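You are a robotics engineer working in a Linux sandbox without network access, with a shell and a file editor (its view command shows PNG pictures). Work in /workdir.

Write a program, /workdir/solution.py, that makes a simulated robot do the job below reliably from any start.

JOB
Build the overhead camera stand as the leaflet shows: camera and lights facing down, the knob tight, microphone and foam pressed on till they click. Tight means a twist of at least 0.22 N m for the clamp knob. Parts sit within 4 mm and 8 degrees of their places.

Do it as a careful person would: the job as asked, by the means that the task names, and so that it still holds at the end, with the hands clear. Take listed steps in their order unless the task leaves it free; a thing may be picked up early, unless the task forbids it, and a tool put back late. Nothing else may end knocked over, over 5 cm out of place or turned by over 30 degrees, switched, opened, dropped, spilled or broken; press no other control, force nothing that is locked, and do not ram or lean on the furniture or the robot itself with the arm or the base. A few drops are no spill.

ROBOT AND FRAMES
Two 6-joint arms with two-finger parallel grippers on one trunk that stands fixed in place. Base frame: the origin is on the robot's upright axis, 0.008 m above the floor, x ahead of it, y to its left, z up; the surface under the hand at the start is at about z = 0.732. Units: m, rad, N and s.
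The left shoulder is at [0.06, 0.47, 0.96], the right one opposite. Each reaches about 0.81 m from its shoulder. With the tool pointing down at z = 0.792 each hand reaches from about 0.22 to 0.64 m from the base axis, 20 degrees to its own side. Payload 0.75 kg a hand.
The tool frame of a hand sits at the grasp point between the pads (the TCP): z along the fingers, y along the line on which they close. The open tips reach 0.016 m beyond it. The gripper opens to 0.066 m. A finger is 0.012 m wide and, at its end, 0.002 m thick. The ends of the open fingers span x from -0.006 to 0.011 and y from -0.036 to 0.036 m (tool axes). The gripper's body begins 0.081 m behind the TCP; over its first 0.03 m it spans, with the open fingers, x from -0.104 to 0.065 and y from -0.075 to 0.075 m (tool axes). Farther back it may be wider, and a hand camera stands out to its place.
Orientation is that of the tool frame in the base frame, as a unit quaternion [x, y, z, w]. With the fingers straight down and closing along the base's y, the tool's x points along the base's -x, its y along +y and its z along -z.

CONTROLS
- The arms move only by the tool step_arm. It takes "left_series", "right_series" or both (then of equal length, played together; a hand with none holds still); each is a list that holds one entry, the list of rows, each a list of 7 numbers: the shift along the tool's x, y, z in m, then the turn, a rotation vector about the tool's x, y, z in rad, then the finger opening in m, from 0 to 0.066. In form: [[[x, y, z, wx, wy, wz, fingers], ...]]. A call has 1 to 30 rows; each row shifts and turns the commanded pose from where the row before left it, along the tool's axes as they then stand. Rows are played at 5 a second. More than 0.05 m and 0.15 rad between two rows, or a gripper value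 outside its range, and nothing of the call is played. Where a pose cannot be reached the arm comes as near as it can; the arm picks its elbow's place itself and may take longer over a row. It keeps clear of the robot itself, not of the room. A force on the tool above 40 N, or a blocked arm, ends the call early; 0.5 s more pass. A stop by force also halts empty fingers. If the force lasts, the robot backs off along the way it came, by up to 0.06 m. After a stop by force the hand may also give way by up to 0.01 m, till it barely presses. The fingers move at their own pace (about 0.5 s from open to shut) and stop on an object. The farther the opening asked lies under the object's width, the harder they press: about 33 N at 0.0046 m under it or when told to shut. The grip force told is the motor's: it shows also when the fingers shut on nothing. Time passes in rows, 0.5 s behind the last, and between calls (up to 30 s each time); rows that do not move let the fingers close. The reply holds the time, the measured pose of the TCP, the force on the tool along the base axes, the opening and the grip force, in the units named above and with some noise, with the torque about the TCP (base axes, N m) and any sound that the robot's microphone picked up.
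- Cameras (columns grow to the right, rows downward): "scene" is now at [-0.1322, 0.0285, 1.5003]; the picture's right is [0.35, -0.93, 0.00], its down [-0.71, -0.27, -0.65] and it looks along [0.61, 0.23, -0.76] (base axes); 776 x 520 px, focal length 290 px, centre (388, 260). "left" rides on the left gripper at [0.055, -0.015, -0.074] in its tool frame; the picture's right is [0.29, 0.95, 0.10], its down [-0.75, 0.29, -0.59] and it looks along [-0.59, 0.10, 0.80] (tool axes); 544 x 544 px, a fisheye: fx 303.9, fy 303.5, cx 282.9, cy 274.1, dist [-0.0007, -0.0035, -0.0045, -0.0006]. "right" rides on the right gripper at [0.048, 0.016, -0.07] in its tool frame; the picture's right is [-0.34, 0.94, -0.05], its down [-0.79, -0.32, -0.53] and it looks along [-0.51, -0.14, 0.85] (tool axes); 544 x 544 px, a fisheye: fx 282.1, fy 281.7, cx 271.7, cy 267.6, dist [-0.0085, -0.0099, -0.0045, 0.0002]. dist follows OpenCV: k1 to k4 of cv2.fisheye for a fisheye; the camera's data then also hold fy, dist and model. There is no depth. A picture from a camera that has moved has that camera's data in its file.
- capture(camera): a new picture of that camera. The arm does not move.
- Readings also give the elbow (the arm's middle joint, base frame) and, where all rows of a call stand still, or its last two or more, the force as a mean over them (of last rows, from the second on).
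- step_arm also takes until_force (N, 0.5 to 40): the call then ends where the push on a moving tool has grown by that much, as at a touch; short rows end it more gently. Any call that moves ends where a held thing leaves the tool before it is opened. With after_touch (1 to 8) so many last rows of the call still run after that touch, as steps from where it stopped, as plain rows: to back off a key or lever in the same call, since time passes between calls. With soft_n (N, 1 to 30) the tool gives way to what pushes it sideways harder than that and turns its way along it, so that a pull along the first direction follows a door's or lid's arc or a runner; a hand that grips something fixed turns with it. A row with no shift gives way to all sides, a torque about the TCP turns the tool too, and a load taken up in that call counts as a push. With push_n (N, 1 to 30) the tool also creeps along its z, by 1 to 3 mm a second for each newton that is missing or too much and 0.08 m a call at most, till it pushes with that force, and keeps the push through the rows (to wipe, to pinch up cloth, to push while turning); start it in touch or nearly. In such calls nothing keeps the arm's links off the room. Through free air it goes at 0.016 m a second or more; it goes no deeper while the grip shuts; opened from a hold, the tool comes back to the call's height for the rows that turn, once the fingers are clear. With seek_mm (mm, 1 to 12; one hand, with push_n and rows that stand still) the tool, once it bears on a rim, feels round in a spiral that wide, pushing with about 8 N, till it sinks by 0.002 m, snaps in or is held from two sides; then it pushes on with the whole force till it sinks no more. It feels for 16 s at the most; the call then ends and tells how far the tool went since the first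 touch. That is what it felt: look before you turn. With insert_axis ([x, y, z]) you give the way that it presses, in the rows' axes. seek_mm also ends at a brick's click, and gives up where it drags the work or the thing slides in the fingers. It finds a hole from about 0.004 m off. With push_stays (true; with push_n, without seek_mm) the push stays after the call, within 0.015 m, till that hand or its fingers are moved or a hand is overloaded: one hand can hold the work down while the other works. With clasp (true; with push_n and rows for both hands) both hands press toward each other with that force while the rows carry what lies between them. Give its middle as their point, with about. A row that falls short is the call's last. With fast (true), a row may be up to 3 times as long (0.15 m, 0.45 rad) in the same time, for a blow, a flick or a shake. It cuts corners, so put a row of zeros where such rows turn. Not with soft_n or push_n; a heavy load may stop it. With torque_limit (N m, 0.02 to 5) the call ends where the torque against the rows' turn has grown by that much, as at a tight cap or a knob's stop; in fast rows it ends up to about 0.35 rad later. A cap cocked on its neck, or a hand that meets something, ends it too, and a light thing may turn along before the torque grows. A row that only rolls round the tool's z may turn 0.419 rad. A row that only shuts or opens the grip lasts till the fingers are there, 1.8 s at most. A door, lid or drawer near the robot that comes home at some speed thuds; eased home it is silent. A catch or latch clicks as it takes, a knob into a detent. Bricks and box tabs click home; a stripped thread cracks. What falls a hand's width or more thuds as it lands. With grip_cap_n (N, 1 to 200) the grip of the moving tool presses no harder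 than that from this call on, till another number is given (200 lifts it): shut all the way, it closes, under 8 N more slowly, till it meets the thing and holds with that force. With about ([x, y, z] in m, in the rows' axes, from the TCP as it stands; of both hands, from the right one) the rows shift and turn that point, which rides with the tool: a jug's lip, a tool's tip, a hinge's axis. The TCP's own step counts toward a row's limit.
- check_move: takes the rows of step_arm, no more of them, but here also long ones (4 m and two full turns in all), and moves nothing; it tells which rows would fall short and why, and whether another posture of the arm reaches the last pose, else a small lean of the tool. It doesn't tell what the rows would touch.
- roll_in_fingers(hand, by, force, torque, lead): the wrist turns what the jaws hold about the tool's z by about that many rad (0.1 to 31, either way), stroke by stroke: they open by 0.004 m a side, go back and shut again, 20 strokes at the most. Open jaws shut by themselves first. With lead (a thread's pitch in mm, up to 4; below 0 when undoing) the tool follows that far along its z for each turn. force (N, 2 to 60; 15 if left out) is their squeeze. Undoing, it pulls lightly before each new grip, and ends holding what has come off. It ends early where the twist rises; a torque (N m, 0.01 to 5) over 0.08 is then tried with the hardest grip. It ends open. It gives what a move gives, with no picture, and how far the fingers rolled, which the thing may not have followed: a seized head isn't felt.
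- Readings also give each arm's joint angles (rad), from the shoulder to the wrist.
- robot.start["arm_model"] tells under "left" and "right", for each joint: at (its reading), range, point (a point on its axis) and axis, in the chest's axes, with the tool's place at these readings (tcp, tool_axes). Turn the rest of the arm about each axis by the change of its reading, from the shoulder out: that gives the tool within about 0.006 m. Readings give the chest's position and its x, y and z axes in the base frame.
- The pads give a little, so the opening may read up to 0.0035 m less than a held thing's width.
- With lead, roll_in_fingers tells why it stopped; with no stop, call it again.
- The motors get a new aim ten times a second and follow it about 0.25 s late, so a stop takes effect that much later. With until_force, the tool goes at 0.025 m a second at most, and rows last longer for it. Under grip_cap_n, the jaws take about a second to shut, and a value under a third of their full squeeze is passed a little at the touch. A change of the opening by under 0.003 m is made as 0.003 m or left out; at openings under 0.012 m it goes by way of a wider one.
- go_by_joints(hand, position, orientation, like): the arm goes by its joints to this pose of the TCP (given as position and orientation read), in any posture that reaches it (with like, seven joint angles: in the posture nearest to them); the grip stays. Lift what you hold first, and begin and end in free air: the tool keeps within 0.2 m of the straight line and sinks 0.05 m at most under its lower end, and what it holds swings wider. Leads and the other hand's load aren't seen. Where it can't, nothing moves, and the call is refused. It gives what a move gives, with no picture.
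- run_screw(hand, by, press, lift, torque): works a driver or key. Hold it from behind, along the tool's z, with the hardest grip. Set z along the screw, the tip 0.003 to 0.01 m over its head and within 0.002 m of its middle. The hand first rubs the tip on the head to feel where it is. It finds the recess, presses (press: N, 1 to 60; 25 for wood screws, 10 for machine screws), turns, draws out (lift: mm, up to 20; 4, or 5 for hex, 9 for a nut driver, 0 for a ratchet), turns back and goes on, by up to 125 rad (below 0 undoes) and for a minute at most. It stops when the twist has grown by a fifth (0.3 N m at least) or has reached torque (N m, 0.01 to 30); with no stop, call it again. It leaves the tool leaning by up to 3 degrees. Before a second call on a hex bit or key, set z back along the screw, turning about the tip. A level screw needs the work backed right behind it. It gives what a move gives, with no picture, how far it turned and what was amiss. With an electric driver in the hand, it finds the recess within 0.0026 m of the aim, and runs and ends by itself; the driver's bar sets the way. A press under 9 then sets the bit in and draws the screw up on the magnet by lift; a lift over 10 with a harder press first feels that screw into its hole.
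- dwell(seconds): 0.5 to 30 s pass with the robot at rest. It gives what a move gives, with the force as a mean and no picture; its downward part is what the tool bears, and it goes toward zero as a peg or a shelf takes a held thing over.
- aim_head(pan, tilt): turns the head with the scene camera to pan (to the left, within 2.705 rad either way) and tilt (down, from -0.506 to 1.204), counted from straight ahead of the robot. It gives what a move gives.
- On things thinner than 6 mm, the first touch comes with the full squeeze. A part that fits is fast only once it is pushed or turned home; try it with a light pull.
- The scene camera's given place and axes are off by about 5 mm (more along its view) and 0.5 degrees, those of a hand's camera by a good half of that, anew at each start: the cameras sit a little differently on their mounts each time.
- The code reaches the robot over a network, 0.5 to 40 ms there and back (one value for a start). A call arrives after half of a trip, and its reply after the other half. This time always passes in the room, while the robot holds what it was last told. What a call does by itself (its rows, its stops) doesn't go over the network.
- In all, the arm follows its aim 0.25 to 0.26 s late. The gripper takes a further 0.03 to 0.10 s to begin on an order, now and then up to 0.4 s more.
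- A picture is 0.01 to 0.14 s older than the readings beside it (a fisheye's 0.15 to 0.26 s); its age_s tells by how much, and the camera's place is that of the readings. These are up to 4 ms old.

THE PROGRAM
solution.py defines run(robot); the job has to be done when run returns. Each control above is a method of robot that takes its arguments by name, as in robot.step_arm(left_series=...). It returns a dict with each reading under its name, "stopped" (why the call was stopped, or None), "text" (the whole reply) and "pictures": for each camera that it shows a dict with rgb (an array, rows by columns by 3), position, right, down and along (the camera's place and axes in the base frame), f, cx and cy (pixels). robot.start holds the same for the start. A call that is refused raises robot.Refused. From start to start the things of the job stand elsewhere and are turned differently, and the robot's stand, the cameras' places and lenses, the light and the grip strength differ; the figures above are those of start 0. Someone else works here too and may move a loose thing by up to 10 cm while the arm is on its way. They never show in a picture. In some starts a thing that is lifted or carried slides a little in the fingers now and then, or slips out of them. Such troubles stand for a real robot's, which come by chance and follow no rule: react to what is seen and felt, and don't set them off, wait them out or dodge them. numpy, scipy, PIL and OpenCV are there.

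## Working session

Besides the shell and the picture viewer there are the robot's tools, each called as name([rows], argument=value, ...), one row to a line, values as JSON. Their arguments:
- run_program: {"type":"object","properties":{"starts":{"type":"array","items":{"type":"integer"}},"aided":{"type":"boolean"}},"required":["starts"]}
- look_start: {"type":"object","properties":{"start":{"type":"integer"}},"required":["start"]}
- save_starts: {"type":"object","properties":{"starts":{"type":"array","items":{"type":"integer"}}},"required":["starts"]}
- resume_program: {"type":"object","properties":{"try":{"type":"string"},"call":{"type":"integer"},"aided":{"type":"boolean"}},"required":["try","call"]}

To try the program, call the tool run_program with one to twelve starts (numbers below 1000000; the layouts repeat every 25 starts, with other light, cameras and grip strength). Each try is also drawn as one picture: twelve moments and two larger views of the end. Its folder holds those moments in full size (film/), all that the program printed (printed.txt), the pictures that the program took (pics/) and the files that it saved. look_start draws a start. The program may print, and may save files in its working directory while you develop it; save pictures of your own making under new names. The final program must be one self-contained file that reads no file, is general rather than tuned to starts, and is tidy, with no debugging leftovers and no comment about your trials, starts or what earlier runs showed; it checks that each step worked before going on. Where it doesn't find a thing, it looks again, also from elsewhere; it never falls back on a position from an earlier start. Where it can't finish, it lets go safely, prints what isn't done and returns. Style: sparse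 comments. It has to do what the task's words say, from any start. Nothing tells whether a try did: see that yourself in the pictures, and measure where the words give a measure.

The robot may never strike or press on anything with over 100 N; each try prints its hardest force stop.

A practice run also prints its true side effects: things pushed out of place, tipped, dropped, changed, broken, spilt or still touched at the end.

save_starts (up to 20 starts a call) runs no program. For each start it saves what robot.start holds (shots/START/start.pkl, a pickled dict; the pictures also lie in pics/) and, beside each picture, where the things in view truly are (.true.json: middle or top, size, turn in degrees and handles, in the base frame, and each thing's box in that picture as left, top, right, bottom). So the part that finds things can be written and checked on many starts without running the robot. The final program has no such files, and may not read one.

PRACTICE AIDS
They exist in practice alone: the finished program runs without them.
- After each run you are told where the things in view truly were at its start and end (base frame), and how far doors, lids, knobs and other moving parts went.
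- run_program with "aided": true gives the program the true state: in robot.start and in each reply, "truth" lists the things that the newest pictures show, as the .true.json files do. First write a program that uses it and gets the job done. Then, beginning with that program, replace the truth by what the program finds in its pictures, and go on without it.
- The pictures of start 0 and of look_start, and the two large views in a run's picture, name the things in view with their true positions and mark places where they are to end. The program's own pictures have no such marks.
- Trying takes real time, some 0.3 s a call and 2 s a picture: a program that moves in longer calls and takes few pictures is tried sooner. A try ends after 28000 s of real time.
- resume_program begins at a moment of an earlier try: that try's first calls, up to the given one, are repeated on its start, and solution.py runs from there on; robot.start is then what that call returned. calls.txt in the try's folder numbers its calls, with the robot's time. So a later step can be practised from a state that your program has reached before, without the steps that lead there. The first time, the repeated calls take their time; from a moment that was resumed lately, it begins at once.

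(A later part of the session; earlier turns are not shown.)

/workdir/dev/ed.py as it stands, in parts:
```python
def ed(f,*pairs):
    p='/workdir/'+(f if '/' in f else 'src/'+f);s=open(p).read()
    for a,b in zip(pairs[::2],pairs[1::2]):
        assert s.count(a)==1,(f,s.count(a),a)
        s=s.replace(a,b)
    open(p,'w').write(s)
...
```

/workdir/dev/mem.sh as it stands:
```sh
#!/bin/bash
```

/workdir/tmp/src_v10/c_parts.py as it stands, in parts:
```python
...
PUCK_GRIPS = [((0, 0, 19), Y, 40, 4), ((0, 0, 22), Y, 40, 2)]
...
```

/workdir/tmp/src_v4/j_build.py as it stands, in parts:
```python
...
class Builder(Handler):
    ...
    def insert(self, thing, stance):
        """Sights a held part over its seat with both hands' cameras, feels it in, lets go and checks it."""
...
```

```bash
cd /workdir && cat src/c_parts.py && cat src/e_arm.py
```

```text
# ---------------------------------------------------------------- the kit
# Sizes in mm. Each part's z is up as built, its y points to the stand's rear and its origin is at its foot.

COLOURS = ("dark", "pale", "red", "orange", "yellow", "green", "blue", "steel")


def draw_board(m):
    m.box(-400, 400, -160, 160, -8, 0, foot=False)
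    ribs = [(x, y, 20, 3) for x in (-350, -190) for y in (36, 82)] + [(x, 108, 4, 12) for x in (-330, -210)]
    for x, y, a, b in ribs + [(180, 63, 18, 3), (180, -110, 30, 3), (279, -103, 6, 15), (325, -103, 2, 15)]:
        m.box(x - a, x + a, y - b, y + b, 0.7, 8)
    m.round(8, 0, 7, -235, -30, rims=())


def draw_leaflet(m):
    face = unit([0, -270, 130])
    corners = [(-213, 0, 0), (213, 0, 0), (213, 130, 270), (-213, 130, 270)]
    for a, b in zip(corners, np.roll(corners, -1, 0)):
        m.segment(a, b, face, face)
    m.solid(corners + [(-213, 196, 0), (213, 196, 0)])
    m.paint("pale", [(x, 130 * u, 270 * u) for x in (-195, -100, 0, 100, 195) for u in (0.06, 0.3, 0.6, 0.85)], face)


def draw_base(m):
    m.outline(-10.1, 10.1, -10.1, 10.1, 66.1, sunk=True)
    for x in range(-80, 81, 20):
        m.segment((x, -144, 12), (x, -20, 12), line=True)
    for y in range(-132, -31, 20):
        m.segment((-92, y, 12), (92, y, 12), line=True)
    m.fillet = 1
    m.box(-99.85, 99.85, -151.8, 27.8, 2.1, 12)
    m.box(-18.8, 18.8, -18.8, 18.8, 12, 67.7, foot=False)
    m.tray(62, 0, 28.6, 19.6, 12, 18.7)
    m.paint("dark", [(x, y, 12) for x in (-90, -50, 50, 90) for y in (-142, -82, -42, 23)])


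def draw_post(m):
    m.box(-10, 10, -10, 10, 0, 150.3)
    m.box(-6, 6, -6, 6, 150.3, 207, foot=False)
    m.round(3.75, 207, 222.7, rims=(1,))
    for side in spins(4)[:, :3, 0]:
        m.paint("steel", [(10 if z < 150 else 6) * side + z * Z for z in range(8, 205, 16)], side)


def draw_hub(m, height, colour):
    m.box(-13.95, 13.95, -13.95, 13.95, 0.3, height - 0.3)
    for z, face in ((0.3, -1), (height - 0.3, 1)):
        m.outline(-6.15, 6.15, -6.15, 6.15, z, face)
        m.paint_ring(colour, 11, z, face, n=8)
    for side in spins(4)[:, :3, 0]:
        m.paint(colour, [14 * side + k * np.cross(side, Z) + height / 2 * Z for k in (-8, 8)], side)


def draw_yoke(m):
    draw_hub(m, 22, "red")
    m.box(-92, 92, -28, -13.95, 0.3, 7.4)
    for k in (-1, 1):
        m.box(68 * k, 92 * k, -53, -28, 0.3, 7.4)
        m.box(58 * k, 102 * k, -97, -53, 0.3, 7.4)
        for z, face in ((0.3, -1), (7.4, 1)):
            m.circle(80 * k, -75, 15.45, z, face)
            m.paint("red", [(x * k, y, z) for x, y in ((25, -21), (55, -21), (80, -21), (80, -45), (64, -91),
                                                      (96, -91), (64, -59), (96, -59))], face * Z)


def draw_boom(m):
    draw_hub(m, 22, "blue")
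    m.box(-12, 12, 13.95, 69.7, 0.3, 7.6)
    m.box(-12, 12, -76.2, -13.95, 0.3, 7.6)
    m.box(-32.8, 32.8, -123.8, -76.2, 0.3, 7)
    m.round(3.6, 7.6, 31.3, y=56, rims=(1,))
    m.round(3.2, 7.6, 17, y=-48, rims=(1,))
    m.tray(0, -100, 32.8, 23.8, 7, 13.6)
    for z, face in ((0.3, -1), (7.6, 1)):
        m.circle(12, -100, 12.45, min(z, 7), face)
        m.paint("blue", [(x, y, z) for x in (-8, 8) for y in (64, 30, -30, -65)]
                + [(-22, -88, z), (-22, -112, z), (-8, -100, z), (24, -116, z), (24, -84, z)], face * Z)


def draw_spacer(m):
    draw_hub(m, 14, "dark")


def draw_ring(m, radius, height, bore, colour):
    m.round(radius, 0, height)
    m.paint_ring(colour, radius, height / 2, 0)
    for z, face in ((0, -1), (height, 1)):
        m.circle(0, 0, bore, z, face)
        m.paint_ring(colour, 0.7 * radius, z, face)


def draw_washer(m):
    draw_ring(m, 12, 3, 4.3, "steel")


def draw_weight(m):
    draw_ring(m, 18.9, 17.9, 4.5, "yellow")


def draw_knob(m):
    m.prism(17 * spins(6)[:, :2, 0], 8, 20)
    m.round(9, 0, 8, rims=(-1,))
    m.circle(0, 0, 4.15, 20)
    m.paint_ring("dark", 10, 20)
    m.paint_ring("dark", 12, 8, -1)
    m.paint_ring("dark", 14.8, 14, 0, n=6)


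def draw_puck(m):
    m.round(20, 9.7, 27.8, rims=(-1,))
    m.circle(0, 0, 15.2, 9.7, -1)
    m.circle(0, 0, 5.1, 28.2)
    m.fillet = 1.5
    m.round(15.05, 0, 9.7, rims=(-1,))
    m.fillet = 2.7
    m.circle(0, 0, 20, 27.8, wall=1)
    m.paint_ring("dark", 13, 27.8)
    m.paint_ring("dark", 20, 18, 0)
    m.paint_ring("yellow", 2, 28, n=4)
    m.paint_ring("pale", 14.8, 4, 0)
    m.paint_ring("pale", 8, 0, -1)


def draw_battery(m):
    m.outline(-10.1, 10.1, -4.65, 4.65, 18.2)
    m.fillet = 2.1
    m.box(-25, 25, -16, 16, 0, 18)
    for colour, z, face in (("pale", 18.2, 1), ("green", 0, -1)):
        m.paint(colour, [(x, y, z) for x in np.linspace(-7, 7, 6) for y in (-2, 0, 2)], face * Z)
    for k in (-1, 1):
        m.paint("green", [(x, y, 9 + 9 * k) for x in (-18, 0, 18) for y in (-11, 11)], k * Z)
        m.paint("green", [(x, 16 * k, 9) for x in (-18, 0, 18)], k * Y)
        m.paint("green", [(25 * k, y, 9) for y in (-9, 9)], k * X)


def draw_camera(m):
    m.round(11.7, 0, 7, x=12, rims=(-1,))
    m.outline(-25, 16.2, -16.1, 16.1, 30.9)
    m.circle(22.35, 8.9, 3.15, 30.9)
    m.fillet = 2.1
    m.box(-29, 29, -20, 20, 7, 30.5)
    m.paint("dark", [(x, y, 31) for x in (-21, -5, 10) for y in (-10, 10)])
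    m.paint("pale", [(22, y, 30.5) for y in (-14, -8, -2)])
    m.paint_ring("red", 0.5, 31, x=22.35, y=8.9, n=2)
    for k in (-1, 1):
        m.paint("pale", [(x, 20 * k, 20) for x in (-18, 0, 18)], k * Y)
        m.paint("pale", [(29 * k, y, 20) for y in (-10, 10)], k * X)
        m.paint("pale", [(x, 10 * k, 7) for x in (-22, -10)], -Z)


def draw_microphone(m):
    m.round(9, 0, 26)
    m.round(5.9, 26, 37, rims=(-1,))
    m.round(5.9, 37, 39, top=4, rims=(1,))
    m.circle(0, 0, 3.6, 0, -1)
    for colour, radius, z in (("pale", 9, 6), ("pale", 9, 19), ("dark", 5.9, 30), ("dark", 5.9, 35)):
        m.paint_ring(colour, radius, z, 0)
    m.paint_ring("dark", 2, 39, n=3)


def draw_foam(m):
    m.round(12, 18.5, 23.6, top=9.2, rims=(1,))
    m.circle(0, 0, 6.25, 0, -1)
    m.fillet = 0.8
    m.round(12, 0, 18.5, rims=(-1,))
    for radius, z, face in ((12, 5, 0), (12, 15, 0), (5, 23.6, 1), (9, 0, -1)):
        m.paint_ring("orange", radius, z, face)


def finger_shape(opening):
    m = Shape(1, 1.5)
    for k in (-1, 1):
        a, b, c, d, e, f, g, h, *root = (np.array([x, k * (y + opening / MM / 2), z]) for x, y, z in (
            (-1.5, -0.1, 16), (8.6, -0.1, 16), (-17.6, 4.3, -30), (17.2, 4.8, -30), (8.6, 1.45, 16), (17.2, 22.7, -30),
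            (-1.5, 1.45, 16), (-17.6, 22.7, -30), (-24, 2, -54), (-24, 24, -54), (22, 2, -42), (22, 25, -42),
            (30, 0, -53), (30, 24, -53), (24, 0, -80), (24, 24, -80)))
        flank = unit(np.cross(Y, b - d))
        m.segment(a, c, -k * Y, -X)
        m.segment(b, d, -k * Y, flank)
        m.segment(e, f, flank, k * unit(np.cross(e - f, X)))
        m.segment(a, b, -k * Y, Z)
        m.solid([a, b, c, d, e, f, g, h])
        m.solid([c, d, f, h] + root[:4])
        m.solid(root)
    return m.finish(prune=False)


class Kind:
    """What a part looks like, where it goes and how it may be held.

    seat: the part that carries it and its place there; rise: how far above that it first meets its seat,
    of which lead is a loose fit; drop: how far above its seat it has to be let go; clicks: it is a push fit;
    sides: turns about z that leave it the same (0: round); flips: it fits either way up;
    floors: how many of its solids are too flat to hide anything; soft: it squashes in the grip;
    grips: middle, closing axis and width of each pinch, with how far the fingertips reach past the middle;
    shoulders: pinches that can't slide down when the part is pressed; tips: it may be set in one edge first.
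    """

    def __init__(self, draw, colours, seat=None, rise=0, sides=1, grips=(), flips=False, pitch=1.5,
                 lead=0, drop=0, clicks=False, floors=0, soft=False, shoulders=(), tips=False):
        self.draw, self.seat, self.sides, self.grips, self.pitch = draw, seat, sides, grips, pitch
        self.heights, self.clicks, self.floors = np.array([rise, rise - lead, drop]) * MM, clicks, floors
        self.colours = [COLOURS.index(colour) for colour in colours.split()]
        self.keyed, self.soft, self.shoulders, self.tips = sides in (1, 2, 4), soft, shoulders, tips
        self.twins = spins(sides or 24)
        if flips:
            self.twins = np.concatenate([self.twins, self.twins @ turn(0, np.pi)])


HUB_GRIPS = [((0, -1, 12), X, 28, 7), ((0, 0, 16), Y, 28, 4), ((0, 0, 17), X, 28, 2)]
PUCK_GRIPS = [((0, 0, 19), Y, 40, 4), ((0, 0, 22), Y, 40, 2)]
KIT = {
    "board": Kind(draw_board, "", pitch=5, floors=12),
    "leaflet": Kind(draw_leaflet, "pale", pitch=7),
    "base": Kind(draw_base, "dark", pitch=3, floors=1),
    "post": Kind(draw_post, "pale", ("base", 0, 0, 12), 55.5, 4,
                 [((0, 0, z), Y, 20, b) for z, b in ((100, 6), (125, 6), (78, 5), (110, 2), (140, 2), (50, 2), (25, 2))],
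                 pitch=2.5),
    "yoke": Kind(draw_yoke, "red", ("post", 0, 0, 150.2), 72.8, 1,
                 HUB_GRIPS + [((x, -21, 4), Y, 14, 2) for x in (-40, 40)], pitch=3, lead=16),
    "spacer": Kind(draw_spacer, "dark", ("post", 0, 0, 172.3), 50.7, 4, [((0, 0, 7), Y, 28, 2), ((0, 0, 11), Y, 28, 1)],
                   flips=True, lead=16),
    "boom": Kind(draw_boom, "blue", ("post", 0, 0, 186.4), 36.6, 1,
                 HUB_GRIPS + [((0, y, 4), X, 24, 2) for y in (-30, -62)], pitch=2.5, lead=16),
    "washer": Kind(draw_washer, "pale", ("post", 0, 0, 208.4), 14.6, 0, [((0, 0, 1.5), Y, 24, b) for b in (2.5, 0.9)],
                   flips=True, drop=4),
    "knob": Kind(draw_knob, "dark", ("post", 0, 0, 211.4), 11.6, 6,
                 [((0, 0, z), axis, 33.5, b) for z, b in ((14, 5), (16, 2)) for axis in (Y, X)]),
    "battery": Kind(draw_battery, "green", ("base", 62, 0, 13.8), 5.2, 2,
                    [((0, 0, 11), Y, 32, 2), ((0, 0, 12), X, 50, 2)] + [((x, 0, 13), Y, 32, 2) for x in (-16, 16)]
                    + [((0, y, 13), X, 50, 2) for y in (-10, 10)], tips=True),
    "first light": Kind(draw_puck, "dark", ("yoke", 80, -75, -2.2), 9.5, 0, PUCK_GRIPS, drop=3),
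    "second light": Kind(draw_puck, "dark", ("yoke", -80, -75, -2.2), 9.5, 0, PUCK_GRIPS, drop=3),
    "weight": Kind(draw_weight, "yellow", ("boom", 0, 56, 8), 24, 0, [((0, 0, 9), Y, 38, 3), ((0, 0, 13), Y, 38, 2)],
                   flips=True),
    "camera": Kind(draw_camera, "pale dark", ("boom", 0, -100, 1), 6.8, 1,
                   [((0, 0, 22), Y, 40, 4), ((0, 0, 23), X, 58, 4)] + [((x, 0, 24), Y, 40, 3) for x in (-15, 15)]),
    "microphone": Kind(draw_microphone, "pale dark", ("boom", 0, -48, 8), 10, 0,
                       [((0, 0, z), Y, 18, b) for z, b in ((16, 4), (20, 2), (8, 2))], clicks=True,
                       shoulders=[((0, 0, z), Y, 11.8, b) for z, b in ((32, 4), (34, 4), (35, 2))]),
    "foam": Kind(draw_foam, "orange", ("microphone", 0, 0, 26.7), 12.3, 0, [((0, 0, 12), Y, 24, 5), ((0, 0, 15), Y, 24, 2)],
                 clicks=True, soft=True),
}


# ---------------------------------------------------------------- arms

AXES = (2, 1, 1, 2, 1, 2)
LINKS = np.array([(0, 0, 0), (0, 0, 0), (0.05955, 0, 0.3), (0, 0, 0.3), (0, 0, 0), (0, 0, 0), (0, 0, 0.1998)])
LOWEST = np.array([-3.04, -1.8, 0.42, -3.04, -1.8, -3.04])
HIGHEST = np.array([3.04, 1.2, 3.0, 3.04, 2.17, 3.04])
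DOWN = pose(np.diag([-1.0, 1, -1]))
WIDEST = 0.066
PINCH = np.array([3.5, 0, 12]) * MM
JERKINESS = np.array([1.0, 1.3, 2.2, 0.9, 1.3, 1.2]) * 1e-3
STIFFNESS = np.array([100, 300, 230, 30, 50, 30])
PLAY = np.array([(0, 6), (0, 0), (9, 7.5), (0, 2.7), (3, 2.3), (0, 4)]) * 1e-3     # each joint's sag and dead band
PLAY_PER_REACH = np.outer(np.arange(6) == 1, [0.045, 0.027])


def chain(root, q):
    """The frames of the six joints and of the tool."""
    frames = [root]
    for j, axis in enumerate(AXES):
        frames.append(frames[-1] @ moved(turn(axis, q[..., j]), LINKS[j]))
    return frames[1:] + [frames[-1] @ pose(p=LINKS[6])]


def twists(frames, point):
    """How each joint shifts a point of the hand and turns it, in the base's axes."""
    return np.array([np.r_[np.cross(F[:3, a], point - F[:3, 3]), F[:3, a]] for F, a in zip(frames, AXES)]).T


def solve_chain(T):
    """Joint angles for tool poses given from the shoulder: [..., wrist bent down or up, joint]."""
    upper, fore, kink = norm(LINKS[2]), norm(LINKS[3]), np.arctan2(LINKS[2, 0], LINKS[2, 2])
    wrist = apply(T, -LINKS[6])
    cosine = ((wrist ** 2).sum(-1) - upper ** 2 - fore ** 2) / (2 * upper * fore)
    bend = np.arccos(np.clip(cosine, -1, 1))
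    q0, q2 = heading(wrist), bend + kink
    q1 = (np.arctan2(norm(wrist[..., :2], axis=-1), wrist[..., 2]) - kink
          - np.arctan2(fore * np.sin(bend), upper + fore * np.cos(bend)))
    M = turn(1, -q1 - q2) @ turn(2, -q0) @ T
    q = np.stack([q0, q1, q2, heading(M[..., 2]), np.arccos(np.clip(M[..., 2, 2], -1, 1)),
                  np.arctan2(M[..., 2, 1], -M[..., 2, 0])], -1)
    return np.stack([q, wrap(q * [1, 1, 1, 1, -1, 1] + [0, 0, 0, np.pi, 0, np.pi])], -2)


def strain(q):
    """How awkward a posture is; infinite where the arm can't work in it."""
    room = np.minimum(q - LOWEST, HIGHEST - q).min(-1)
    cost = (np.maximum(0.9 - q[..., 2], 0) / 0.3) ** 2 + (np.maximum(0.55 - abs(q[..., 4]), 0) / 0.2) ** 2
    cost = cost + (np.maximum(0.2 - room, 0) / 0.12) ** 2 + (q[..., 3] / 2.2) ** 4
    return np.where((room > 0.04) & (abs(q[..., 4]) > 0.18), cost, np.inf)


class Arm:
    def __init__(self, robot, name, side):
        self.robot, self.name, self.side = robot, name, side
        self.shoulder, self.signs = pose(p=[0.06, 0.47 * side, 0.96]), np.array([-side, 1, 1, -side, 1, -side])
        self.home = np.array([-0.1 * side, -0.45, 1.85, 0, 1.5, 0])
        self.held, self.grasp, self.intent, self.white = None, None, [], np.ones(3)
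        self.read(robot.start)
        self.command, self.opening = self.q.copy(), WIDEST
        self.mount = inv(self.rated(self.q)) @ camera_pose(robot.start["pictures"][name])
        self.offsets, self.root, self.slack = np.zeros(6), self.shoulder, np.eye(4)
        self.own_play, self.play_doubt = PLAY.copy(), np.tile(np.diag([3e-3, 1.5e-3]) ** 2, (6, 1, 1))

    def read(self, reply):
        """Takes in a reply; the tool's position refines the coarsely rounded joint angles."""
        q = np.delete(reply[self.name + "_joint angles"], 2) * self.signs
        frames = chain(self.shoulder, q)
        J = twists(frames, frames[-1][:3, 3])[:3]
        self.q = q + J.T @ np.linalg.solve(J @ J.T + 0.04 * np.eye(3), reply[self.name + "_position"] - frames[-1][:3, 3])
        self.width, self.force = reply[self.name + "_width"], np.array(reply[self.name + "_wrist_force"])
        self.torque, self.reply = np.array(reply[self.name + "_ft_torque"]), reply
        if self.held and any(sound in str(reply.get("heard")) for sound in ("snap", "click")):
            self.held.clicked = True

    def play(self, q):
        return (self.own_play + PLAY_PER_REACH * norm(chain(np.eye(4), q)[3][:2, 3])).T

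    def rated(self, q):
        return chain(self.shoulder, q)[-1]

    def frames(self, q):
        frames = chain(self.root, q + self.offsets)
        return frames[:-1] + [frames[-1] @ self.slack]

    @property
    def pose(self):
        return self.frames(self.q)[-1]

    @property
    def pinch(self):
        return apply(self.pose, PINCH)

    def eye(self, q):
        return self.frames(q)[-1] @ self.mount

    def postures(self, T):
        return solve_chain(inv(self.root) @ T @ inv(self.slack)) - self.offsets

    def joints(self, T, near):
        both = self.postures(T)
        both = near + wrap(both - near)
        return both[abs(both - near).sum(1).argmin()]

    def line(self, q, T, pitch=0.01):
        """The joint angles along the straight way from posture q to pose T."""
        start = self.frames(q)[-1]
        d = gap(start, T)
        count = int(np.ceil(max(norm(d[:3]) / pitch, norm(d[3:]) / min(0.1, 8 * pitch), 1e-3)))
        path = [q]
        for k in range(count):
            path.append(self.joints(start @ step(d * (k + 1) / count), path[-1]))

    def send(self, commands, opening=None, **options):
        self.opening = self.opening if opening is None else float(np.clip(opening, 0, WIDEST))
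        run_up = np.linspace(self.command, commands[0], 2 + int(abs(commands[0] - self.command).sum() / 0.07))
        commands = np.vstack([run_up[1:-1], commands])
        poses = self.rated(np.vstack([self.command, commands]))
        rows = [gap(A, B).tolist() + [self.opening] for A, B in zip(poses, poses[1:])]
        for first in range(0, len(rows), 30):
            try:
                self.read(self.robot.step_arm(**{self.name + "_series": [rows[first:first + 30]]}, **options))
            except self.robot.Refused as refusal:
                raise Trouble(f"the {self.name} arm's move was refused: {refusal}") from refusal
            self.command = commands[:first + 30][-1].copy()
            remarks = [remark for remark in ("out of reach", "leant on something") if remark in self.reply["text"]]
            if reason := self.reply["stopped"] or ", ".join(remarks):
                self.resync()
                raise Trouble(f"the {self.name} arm stopped: {reason}")

    def resync(self):
        """Gives the arm a known aim that holds it where it is without straining."""
        self.command = self.q - self.play(self.q)[0]
        T = self.rated(self.command)
        like = np.insert(self.command * self.signs, 2, 0)
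        try:
            self.read(self.robot.go_by_joints(hand=self.name, position=T[:3, 3].tolist(), like=like.tolist(),
                                              orientation=Rotation.from_matrix(T[:3, :3]).as_quat().tolist()))
        except self.robot.Refused:
            self.play_doubt[:, 0, 0] += 0.01 ** 2

    def set_fingers(self, opening, force=200):
        self.send(np.array([self.command] * 2), opening, grip_cap_n=force)

    def travel(self, stops, speed=1.0):
        """Moves briskly through joint postures."""
        sag, band = self.play(stops[-1])
        stops = np.vstack([self.command, np.array(stops) - sag])
        stops[1:] += np.clip(np.diff(stops, axis=0), -band, band)
        fine = np.vstack([np.linspace(a, b, 40, endpoint=False) for a, b in zip(stops, stops[1:])] + [stops[-1]])
        T = self.rated(fine)
        D = inv(T[:-1]) @ T[1:]
        effort = np.max([norm(D[:, :3, 3], axis=1) / 0.045, norm(rotvec(D[:, :3, :3]), axis=1) / 0.14,
                         abs(np.diff(fine, axis=0)).max(1) / 0.2], 0)
        to_corner = abs(np.cumsum(effort)[:, None] - np.cumsum(effort)[39::40]).min(1)
        along = np.r_[0, np.cumsum(effort * (1 + 2 * np.exp(-to_corner / 0.6)) / speed + 1e-9)]
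        count = int(along[-1] + 3)
        pace = np.minimum(1, np.minimum(np.arange(count) / 2 + 0.5, np.arange(count)[::-1] / 3 + 1 / 6))
        marks = np.cumsum(pace) / pace.sum() * along[-1]
        self.play_doubt[:, 0, 0] = np.maximum(self.play_doubt[:, 0, 0], 2.5e-3 ** 2)
        self.own_play += 0.2 * (PLAY - self.own_play)
        self.send(np.array([np.interp(marks, along, joint) for joint in fine.T]).T)
        self.resync()

    def follow(self, path, free=True, **options):
        """Plays a slow joint path, leading each joint by its friction. In free air the friction is learned."""
        if (path[1:] < LOWEST - 0.01).any() or (path[1:] > HIGHEST + 0.01).any():
            raise Trouble(f"the {self.name} arm can't reach there")
        before, ways = self.q, []
        for k in range(len(path) - 1):
            ahead = path[k + 1:] - path[k]
            first = ahead[(abs(ahead) > 7e-4).argmax(0), range(6)]
            ways.append(np.where(abs(first) > 7e-4, np.sign(first), ways[-1] if ways else 0))
        ways = np.array([0.8 * ways[0]] + ways)
        sag, band = self.play(path[-1])
        self.send(path - sag + ways * band, **options)
        for j in np.flatnonzero(ways[-1] * free):
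            way, stuck = ways[-1, j], abs(self.q[j] - before[j]) < 7e-4
            P, h = self.play_doubt[j], np.array([1, -way])
            P[0, 0] += (1.2e-3 if stuck else 0.7e-3) ** 2
            gain = P @ h / (h @ P @ h + JERKINESS[j] ** 2)
            self.own_play[j] += gain * np.clip(self.q[j] - path[-1, j] - stuck * way * 5e-4, -0.012, 0.012)
            P -= np.outer(gain, h @ P)

    def glide(self, T, speed=0.05, free=True):
        path = self.line(self.q, T, speed / 5)
        self.follow(np.vstack([path[:-1], 0.25 * path[-2] + 0.75 * path[-1], path[-1]]), free)

    def relax(self):
        self.follow(np.array([self.q, self.q]), free=False)

    def push(self, forces):
        """Presses down with each force in turn and yields the reading. Only the shoulder moves, which keeps it straight."""
        start, aim = self.q, self.q.copy()
        for force in forces:
            sag, band = self.play(self.q)
            aim += 0.5 * (start - self.q)
            aim[1] = self.q[1] + band[1]
            lead = -force * twists(self.frames(self.q), self.pinch)[2] / STIFFNESS
            self.send(np.linspace(self.command, aim - sag + lead, 4)[1:])
            yield self.force[2]

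    def error(self, T, point):
        """The shift of a point of the hand and the turn that would bring the tool to T, in the base's axes."""
        now = self.pose
        return np.r_[apply(T, point) - apply(now, point), rotvec(T[:3, :3] @ now[:3, :3].T)]

    def settle(self, T, point, across, up, twist, tries=8):
        """Nudges the fewest and finest joints that bring a point of the hand within the tolerances."""
        weight = 1 / np.array([across, across, up, twist, twist, twist])
        for _ in range(tries):
            error = self.error(T, point) * weight
            if max(norm(error[:2]), abs(error[2]), norm(error[3:])) < 1 or self.force[2] > 9:
                return self.force[2] <= 9
            J = twists(self.frames(self.q), apply(self.pose, point)) * weight[:, None]
            choices = []
            for used in list(itertools.product((0, 1), repeat=6))[1:]:
                A = J * used
                dq = np.linalg.solve(A.T @ A + np.eye(6) / 0.05 ** 2, A.T @ error)
                dq = np.sign(dq) * np.maximum(abs(dq), 1e-3) * used
                choices.append((((error - J @ dq) ** 2).sum() + ((A * JERKINESS) ** 2).sum(), dq))
            dq = min(choices, key=lambda choice: choice[0])[1]
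            self.follow(np.linspace(self.q, self.q + dq, 2 + int(abs(dq).max() / 0.015)))
        return False
```

```bash
cd /workdir && cat dev/lg.sh; cat mk.sh; cat dev/main.py; grep -n "second light" runs/043_start168/log.txt | head -30
```

```text
#!/bin/bash
# lg.sh run from to [grep]
awk -v a=$2 -v b=$3 '$1>=a && $1<=b' /workdir/runs/$1/log.txt | grep -E "${4:-.}" | sed 's/  */ /g' | cut -c1-${W:-170}
#!/bin/bash
cd /workdir; cat src/[a-z]_*.py dev/dbg.py "$@" > solution.py; python3 -m py_compile solution.py
_run = run
def run(robot):
    r = Recorder(robot)
    if robot.start['time_s'] > 1:
        import json
        b = restore(json.load(open('/workdir/tmp/resume.json'))['ck'], r)
        b.prepare = lambda: None
        class Again:
            def __new__(c, robot): globals()['Builder'] = type(b); return b
        _ck = log_checkpoint
        def prepare(): del b.prepare
        b.prepare = prepare; globals()['Builder'] = Again
    _run(r); log('===== END t %.0f cpu %.0f' % (_clock[1], time.process_time()))
19:45     see 15 l second light recognise foot -7 BAD 0.21 n32 s0 
20:45     see 16 l second light recognise foot -2 BAD 0.35 n128 s0 
31:51     see 25 r second light recognise foot -2 BAD 0.53 n39 s0 
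32:51     see 26 r second light recognise foot -1 BAD 0.34 n142 s0 
33:51     see 27 r second light recognise foot -1 BAD 0.35 n122 s0 
45:57 lead [0.419 0.501 0.752] ((0.78 second light))
51:61     see 41 l second light recognise foot 6 ok 0.89 n125 s0 
58:65     see 46 l second light track ok 0.84 n123 s0 [-0.2 0.2 0.6 -1.1 -0.9 -0.2]
167:207     see 113 l second light track ok 0.80 n48 s0 [-0.3 -0.2 0.2 2.7 -0.5 0.1]
171:211     see 116 l second light track ok 0.77 n134 s0 [-0.2 0.4 -0.9 -6.1 -2.0 -0.2]
189:238     see 123 l second light track ok 0.81 n127 s0 [0.4 0.1 -0.4 -1.5 -0.8 -0.1]
194:242     see 127 l second light track ok 0.77 n126 s0 [-0.5 -0.1 -0.1 -1.6 -0.9 -0.1]
197:246     see 129 l second light track ok 0.78 n145 s0 [0.2 0.2 -0.5 -2.2 0.7 -0.1]
458:487     see 304 l second light track ok 0.79 n146 s1 [0.8 0.0 -0.3 -0.6 -0.1 -0.9]
465:491     see 310 l second light track ok 0.57 n17 s0 [0.3 -0.1 -0.0 -0.1 -0.7 -0.3]
532:539     see 359 l second light track ok 0.65 n71 s0 [0.3 0.0 0.0 2.3 -1.2 0.1]
535:543     see 361 l second light track ok 0.85 n36 s0 [-0.0 -0.1 -0.0 -0.9 -1.2 -0.1]
764:898     see 516 l second light track ok 0.80 n31 s0 [-0.7 -0.0 0.2 -0.1 -0.1 0.6]
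942:1015     see 656 l second light track ok 0.60 n44 s0 [0.4 -0.2 0.4 -0.8 -0.9 -0.5]
946:1019     see 659 l second light track ok 0.72 n154 s1 [0.7 -0.1 -0.4 -1.8 1.2 -0.6]
1023:1062 ===== second light t 1706 cpu 247
1025:1069     see 722 l second light recognise foot 7 ok 0.90 n122 s0 [-0.7 -0.2 -0.1 4.5 6.8 -1.0]
1027:1073     see 723 l second light track ok 0.80 n152 s1 [-0.1 0.8 0.1 -1.0 -4.7 0.2]
1028:1073     see 724 l second light dispute 0.00 ok 0.80 n152 s0 [-0.0 -0.0 0.0 0.7 -1.7 -2.4]
1029:1073   misfit second light 274.5 -154.8 0.5
1030:1073 plan second light ((left [0.417 0.502 0.741] lean 0 w 38 0) (left [0.421 0.227 0.896] lean 1 w 38 0.2))
1031:1078     see 725 l second light track ok 0.87 n123 s1 [-0.3 -1.2 0.2 -2.1 4.6 0.0]
1032:1081     see 726 l second light track ok 0.83 n125 s0 [0.1 0.1 0.3 1.0 -4.5 -0.0]
1035:1089     see 727 l second light track ok 0.78 n106 s1 [1.3 0.2 0.7 1.7 -6.1 -0.0]
1037:1089 plan second light ((left [0.421 0.227 0.896] lean 1 w 38 0.2))
```

```bash
cd /workdir && W=200 dev/lg.sh 043_start168 1089 1130 | grep -v "see .* \(base\|post\|spacer\|washer\|knob\|battery\|boom\) " | head -70
```

```text
1089 see 727 l second light track ok 0.78 n106 s1 [1.3 0.2 0.7 1.7 -6.1 -0.0]
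1089 in hand vs plan [0.1 -0.0 0.2 3.9 -0.1 1.7]
1089 plan second light ((left [0.421 0.227 0.896] lean 1 w 38 0.2))
1094 see 728 l second light track ok 0.85 n106 s0 [0.1 -0.1 0.2 -3.4 0.7 -0.0]
1094 see 731 l yoke track ok 0.82 n129 s0 [-0.4 -0.1 -0.2 0.1 -2.1 -0.7]
1094 see 734 l camera track ok 0.82 n84 s1 [-0.1 0.3 0.4 -6.4 0.6 2.6]
1101 see 735 l second light track ok 0.81 n106 s0 [0.1 0.0 0.2 0.2 0.1 -0.0]
1101 see 738 l yoke track ok 0.84 n110 s0 [-0.1 -0.1 0.4 -1.5 0.3 0.9]
1101 see 741 l camera track ok 0.82 n75 s0 [-0.1 -0.1 -0.1 2.4 -1.6 0.8]
1102 see 744 r yoke track ok 0.56 n202 s1 [-0.0 -0.1 -0.0 0.4 -3.1 0.6]
1102 see 749 r first light track ok 0.65 n108 s2 [0.3 -0.5 -0.2 0.9 3.4 0.3]
1102 see 750 r weight track ok 0.58 n21 s0 [0.1 -0.5 -0.0 -0.2 -0.2 -0.3]
1102 see 751 r camera track ok 0.56 n227 s1 [0.1 -0.1 0.4 0.6 -0.1 -1.3]
1102 see 752 r second light track ok 0.73 n118 s1 [0.1 -0.4 0.4 -5.4 -0.1 -0.1]
1103 l over 9.1 [0.000 0.000 0.000] [-0.2 -0.2 -1.4 3.1 -0.8 -3.5] F [4.2 -2.4 -0.4] w 36.2 
1104 l h 8.6 [-0.0 0.3 0.1 -1.1 1.0 1.7] F [0.6 0.2 1.3] w 36.2 
1105 l h 5.4 [-0.2 0.2 0.4 -0.2 2.6 1.5] F [0.4 -0.5 1.4] w 36.2 
1107 see 753 l second light track ok 0.83 n106 s0 [0.1 0.0 0.1 2.9 -0.1 -0.0]
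1107 see 756 l yoke track ok 0.84 n104 s1 [0.0 -0.1 0.4 -0.9 0.4 -0.3]
1107 see 758 l camera track ok 0.83 n66 s1 [0.1 -0.1 0.1 -3.1 -2.0 0.9]
1107 entered 0.5 4.5 0.4
1108 l h 1.5 [-0.7 0.7 -1.2 1.9 6.8 1.3] F [-0.800 0.900 1.000] w 36.2 
1109 EVENT thud None
1109 l h -0.5 [0.6 -0.8 0.9 -0.6 3.3 2.3] F [-2.3 2.2 4.0] w 36.4 thud
1110 EVENT thud, thud, thud None
1111 see 759 l second light track BAD 0.30 n89 s0 [-0.1 -0.0 0.4 -3.9 2.3 0.0]
1111 see 760 l second light rival BAD 0.25 n115 s0 [-0.4 -0.9 1.0 118.4 -127.3 -195.9]
1111 see 763 l yoke track ok 0.50 n105 s6 [-0.3 -0.3 0.2 -0.5 -0.1 1.9]
1111 see 765 l camera track BAD 0.08 n66 s0 [-0.0 0.1 0.1 0.1 0.5 -0.0]
1111 entered 0.4 -1.3 0.3
1112 EVENT thud None
1113 EVENT thud None
1115 EVENT thud None
1116 see 768 l yoke track ok 0.83 n136 s14 [2.0 1.1 0.4 -5.0 -0.5 60.7]
1116 see 771 l camera track BAD 0.16 n96 s4 [0.2 0.3 -0.4 2.8 2.6 -8.3]
1116 see 772 l second light track BAD 0.09 n108 s1 [0.4 -0.2 -0.1 -11.8 12.8 0.1]
1116 see 773 l second light rival BAD 0.11 n127 s0 [4.1 0.9 2.2 132.9 -210.5 -6.3]
1117 see 776 r yoke track ok 0.62 n167 s2 [0.5 -0.6 0.5 -1.8 3.8 7.3]
1117 see 781 r first light track BAD 0.11 n108 s1 [-0.0 -0.7 -0.1 -0.1 2.9 -0.4]
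1117 see 782 r weight track BAD 0.28 n21 s0 [-0.1 -0.6 0.1 -0.2 0.0 0.6]
1117 see 783 r camera track BAD 0.09 n227 s4 [0.2 -0.3 0.7 -0.5 3.8 2.2]
1117 see 784 r second light track BAD 0.14 n111 s5 [3.5 -0.0 -0.9 -5.3 0.6 1.2]
1117 see 785 r second light rival BAD 0.16 n134 s0 [4.0 -1.0 0.7 -114.9 -105.6 3.5]
1120 EVENT thud None
1124 see 788 l yoke track ok 0.74 n173 s2 [-0.4 -0.6 -0.2 6.5 -4.1 -3.5]
1124 see 794 l weight track BAD 0.09 n72 s1 [-0.1 -0.4 0.4 1.7 1.2 -0.1]
1124 see 795 l camera track BAD 0.07 n216 s0 [-0.3 -0.2 0.2 -0.1 -2.3 1.8]
1124 see 796 l second light track BAD 0.18 n132 s8 [2.9 -1.9 2.8 0.9 0.6 0.9]
1124 see 797 l second light rival BAD 0.18 n138 s0 [-0.2 -6.9 9.3 -11.6 -2.5 -17.8]
1130 see 799 r yoke track ok 0.82 n114 s1 [-0.3 -0.7 -0.1 3.4 -3.3 -1.8]
1130 see 805 r first light track BAD 0.12 n32 s0 [-0.1 -0.3 0.3 0.2 0.3 0.0]
1130 see 806 r weight track BAD 0.12 n45 s1 [0.1 -0.5 -0.1 -0.0 3.1 0.0]
1130 see 807 r camera track BAD 0.09 n226 s0 [0.2 -0.2 0.3 0.7 3.8 6.8]
1130 see 808 r second light track BAD 0.11 n100 s3 [-1.8 -1.9 0.4 7.2 -8.7 0.0]
1130 see 809 r second light rival BAD 0.18 n121 s0 [7.6 -15.3 -2.6 -34.9 -124.9 -32.7]
```

```bash
cd /workdir && cat dev/dbg.py; ls runs/043_start168/ck | tr '\n' ' '; cat dev/ed.py; df -h /workdir | tail -1; ps aux | grep -c mem.sh
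```

```text
# ---- development only
import pickle, time, os, sys
cv2.setNumThreads(1)
np.set_printoptions(suppress=True, linewidth=200, precision=3)
_n = [0]; _lf = []; _clock = [0, 0]
def _draw(v, items, size=400, crop=True):
    im = (255 * (v.image[..., ::-1].clip(0, 255) / 255.) ** .7).astype('u1')
    al = np.vstack(list(items) + [np.zeros((0, 2))])
    if crop and len(al): c = (al.min(0) + al.max(0)) / 2; r = (al.max(0) - al.min(0)).max() / 2 + 35
    else: c = np.array(im.shape[1::-1]) / 2; r = c.max()
    z = size / 2 / r
    im = cv2.warpAffine(im, np.array([[z, 0, size / 2 - z * c[0]], [0, z, size / 2 - z * c[1]]]), (size, size), flags=cv2.INTER_CUBIC)
    for u in (al - c) * z + size / 2: cv2.circle(im, (int(u[0] * 16), int(u[1] * 16)), 8, (0, 255, 0), -1, cv2.LINE_AA, 4)
    return im
def _save(v, items, tag, **k):
    os.makedirs('dbg', exist_ok=True); _n[0] += 1
    im = _draw(v, items, **k); cv2.putText(im, '%d %s' % (_n[0], tag), (4, 16), 0, .55, (0, 255, 255), 1, cv2.LINE_AA)
    cv2.imwrite('dbg/%04d.jpg' % _n[0], im); return _n[0]
def _f(x):
    if isinstance(x, np.ndarray): return '[' + ' '.join(('%.3f' if abs(x).max() < 1.3 and len(x) < 4 else '%.1f') % y for y in x.ravel()) + ']'
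    if isinstance(x, (list, tuple)): return '(' + ' '.join(map(_f, x)) + ')'
    return '%.4g' % x if isinstance(x, (float, np.floating)) else str(x)
def log(*a):
    if not _lf: _lf.append(open('log.txt', 'w'))
    print(_clock[0], *map(_f, a), file=_lf[0], flush=True)
def log_match(w, v, th, m, tag, good):
    if m.count < 6: return
    n = _save(v, [v.edges(th.shape, m.M)[1]], '%s %s %.2f' % (v.camera.name[0], th.name, m.score))
    log('    see', n, v.camera.name[0], th.name, tag, 'ok' if good else 'BAD', '%.2f n%d s%.0f' % (m.score, m.count, m.surprise),
        gap(inv(v.pose) @ th.pose @ pose(p=th.shape.middle), m.M @ pose(p=th.shape.middle)) * 1000 if th.known else '')
def log_view(v, things, tag):
    v.blockers = []; log('    view', _save(v, [v.edges(t.shape, inv(v.pose) @ t.pose)[1] for t in things], tag, size=700), tag)
def log_arm(a, tag, *rest):
    log('  ', a.name[0], tag, *rest, 'F', a.force * 1.0, 'w %.1f' % (a.width * 1000), a.reply.get('heard', ''))
class Recorder:
    def __init__(s, robot):
        s._r = robot; s.start = robot.start; s.Refused = robot.Refused; s._f = open('rec.pkl', 'wb'); s._put('start', {}, robot.start)
    def _put(s, name, k, r):
        if isinstance(r, dict): r = dict(r, pictures={c: {a: b for a, b in p.items() if a != 'rgb'} for c, p in r.get('pictures', {}).items()})
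        pickle.dump((name, k, r), s._f); s._f.flush()
    def __getattr__(s, name):
        def call(**k):
            _clock[0] += 1
            if _clock[0] > 2700: log('CAP'); raise SystemError('call cap')
            try: r = getattr(s._r, name)(**k)
            except s.Refused as e: s._put(name, k, str(e)); log('REFUSED', name, e); raise
            s._put(name, k, r); _clock[1] = r.get('time_s', _clock[1])
            if r.get('heard') or r.get('stopped'): log('EVENT', r.get('heard'), r.get('stopped'))
            for a in ('left', 'right'):
                if norm(r.get(a + '_wrist_force', 0)) > 18: log('FORCE', a, r[a + '_wrist_force'])
            return r
        return call
class _P(pickle.Pickler):
    def persistent_id(s, o):
        if isinstance(o, Recorder): return 'robot'
        if isinstance(o, Kind): return 'K' + [n for n in KIT if KIT[n] is o][0]
        if isinstance(o, type) and globals().get(o.__name__) is o and o.__module__ == Kind.__module__: return 'C' + o.__name__
def log_checkpoint(b, tag):
    os.makedirs('ck', exist_ok=True); _P(open('ck/%d.pkl' % _clock[0], 'wb')).dump(b)
    log('=====', tag, 't %.0f cpu %.0f' % (_clock[1], time.process_time()))
def restore(path, robot):
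    class U(pickle.Unpickler):
        def persistent_load(s, i): return robot if i == 'robot' else KIT[i[1:]] if i[0] == 'K' else globals()[i[1:]]
    b = U(open(path, 'rb')).load(); b.world.redraw(); b.world.rest = None
    for a in b.arms: a.signs = np.array([-a.side, 1, 1, -a.side, 1, -a.side])
    for t in b.parts: t.__dict__.pop('rests', None)
    if not hasattr(b.world, 'room'): b.world.board = b.board; b.world.room = [DECK]
    _clock[0] = int(os.path.basename(path)[:-4]); return b
1008.pkl 105.pkl 1062.pkl 1142.pkl 1458.pkl 1468.pkl 1478.pkl 1488.pkl 1498.pkl 1508.pkl 1518.pkl 1528.pkl 1538.pkl 1548.pkl 1558.pkl 1568.pkl 1578.pkl 1588.pkl 201.pkl 229.pkl 307.pkl 374.pkl 415.pkl 480.pkl 532.pkl 596.pkl 75.pkl 799.pkl 836.pkl 891.pkl 952.pkl def ed(f,*pairs):
    p='/workdir/'+(f if '/' in f else 'src/'+f);s=open(p).read()
    for a,b in zip(pairs[::2],pairs[1::2]):
        assert s.count(a)==1,(f,s.count(a),a)
        s=s.replace(a,b)
    open(p,'w').write(s)
def between(f,a,b,new):
    p='/workdir/'+(f if '/' in f else 'src/'+f);s=open(p).read();assert s.count(a)==1,(f,s.count(a),a)
    i=s.index(a);j=s.index(b,i+1) if b else len(s)
    open(p,'w').write(s[:i]+new+s[j:])
/dev/vda        252G   19G   63G  24% /
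2
```

```bash
cd /workdir && python3 - <<'E'
import sys; sys.path.insert(0,'dev')
from ed import *
ed('c_parts.py','("yoke", 80, -75, -2.2), 9.5, 0, PUCK_GRIPS, drop=3)','("yoke", 80, -75, -2.2), 9.5, 0, PUCK_GRIPS, drop=6)','("yoke", -80, -75, -2.2), 9.5, 0, PUCK_GRIPS, drop=3)','("yoke", -80, -75, -2.2), 9.5, 0, PUCK_GRIPS, drop=6)')
E
./mk.sh dev/main.py; echo '{"ck": "/workdir/runs/043_start168/ck/1062.pkl"}' > tmp/resume.json; ps aux | grep mem.sh
```

```text
agent     4162  0.0  0.0   4320  2636 ?        S    04:38   0:00 grep mem.sh
agent     5067  0.0  0.1   5392  4228 ?        S    Jan04   0:02 /bin/bash dev/mem.sh
```

resume_program(try="043_start168", call=1062)

```text
start 168: the program ran to its end; ended at 2112 s after 281 calls; force stops 0; side effects: none; picture: runs/044_start168/film.png
truly, at the start (base frame, m): stand base middle [0.442, 0.152, 0.775], turned -86.0 degrees; post middle [0.578, 0.149, 0.752], turned -79.0 degrees; lamp yoke middle [0.564, 0.509, 0.753], turned -71.0 degrees; spacer block middle [0.31, -0.052, 0.741], turned -92.0 degrees; boom middle [0.472, -0.015, 0.765], turned 86.0 degrees; washer middle [0.432, 0.38, 0.751], turned -82.0 degrees; counterweight middle [0.415, 0.3, 0.751], turned -67.0 degrees; camera middle [0.489, -0.105, 0.756], turned -131.0 degrees; puck light middle [0.417, 0.502, 0.756], turned -162.0 degrees; puck light middle [0.316, 0.373, 0.756], turned 8.0 degrees; spare battery middle [0.628, -0.078, 0.751], turned 34.0 degrees; clamp knob middle [0.336, 0.519, 0.752], turned -113.0 degrees; microphone middle [0.656, -0.266, 0.743], turned -167.0 degrees; foam windshield middle [0.377, -0.132, 0.754], turned -143.0 degrees; camera stand board middle [0.483, 0.161, 0.743], turned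 -85.0 degrees
truly, at the end (base frame, m): stand base middle [0.442, 0.152, 0.775], turned -86.0 degrees; post middle [0.501, 0.155, 0.861], turned -86.0 degrees; lamp yoke middle [0.461, 0.153, 0.909], turned -86.0 degrees; spacer block middle [0.5, 0.155, 0.926], turned 3.0 degrees; boom middle [0.474, 0.154, 0.948], turned -87.0 degrees; washer middle [0.501, 0.155, 0.956], turned -71.0 degrees; counterweight middle [0.554, 0.157, 0.95], turned 26.0 degrees; camera middle [0.405, 0.15, 0.948], turned -87.0 degrees; puck light middle [0.424, 0.227, 0.91], turned -69.0 degrees; puck light middle [0.434, 0.073, 0.909], turned 132.0 degrees; spare battery middle [0.506, 0.096, 0.763], turned 94.0 degrees; clamp knob middle [0.5, 0.155, 0.967], turned -118.0 degrees; microphone middle [0.454, 0.152, 0.959], turned -95.0 degrees; foam windshield middle [0.454, 0.152, 0.979], turned 141.0 degrees
The stand is built.
```

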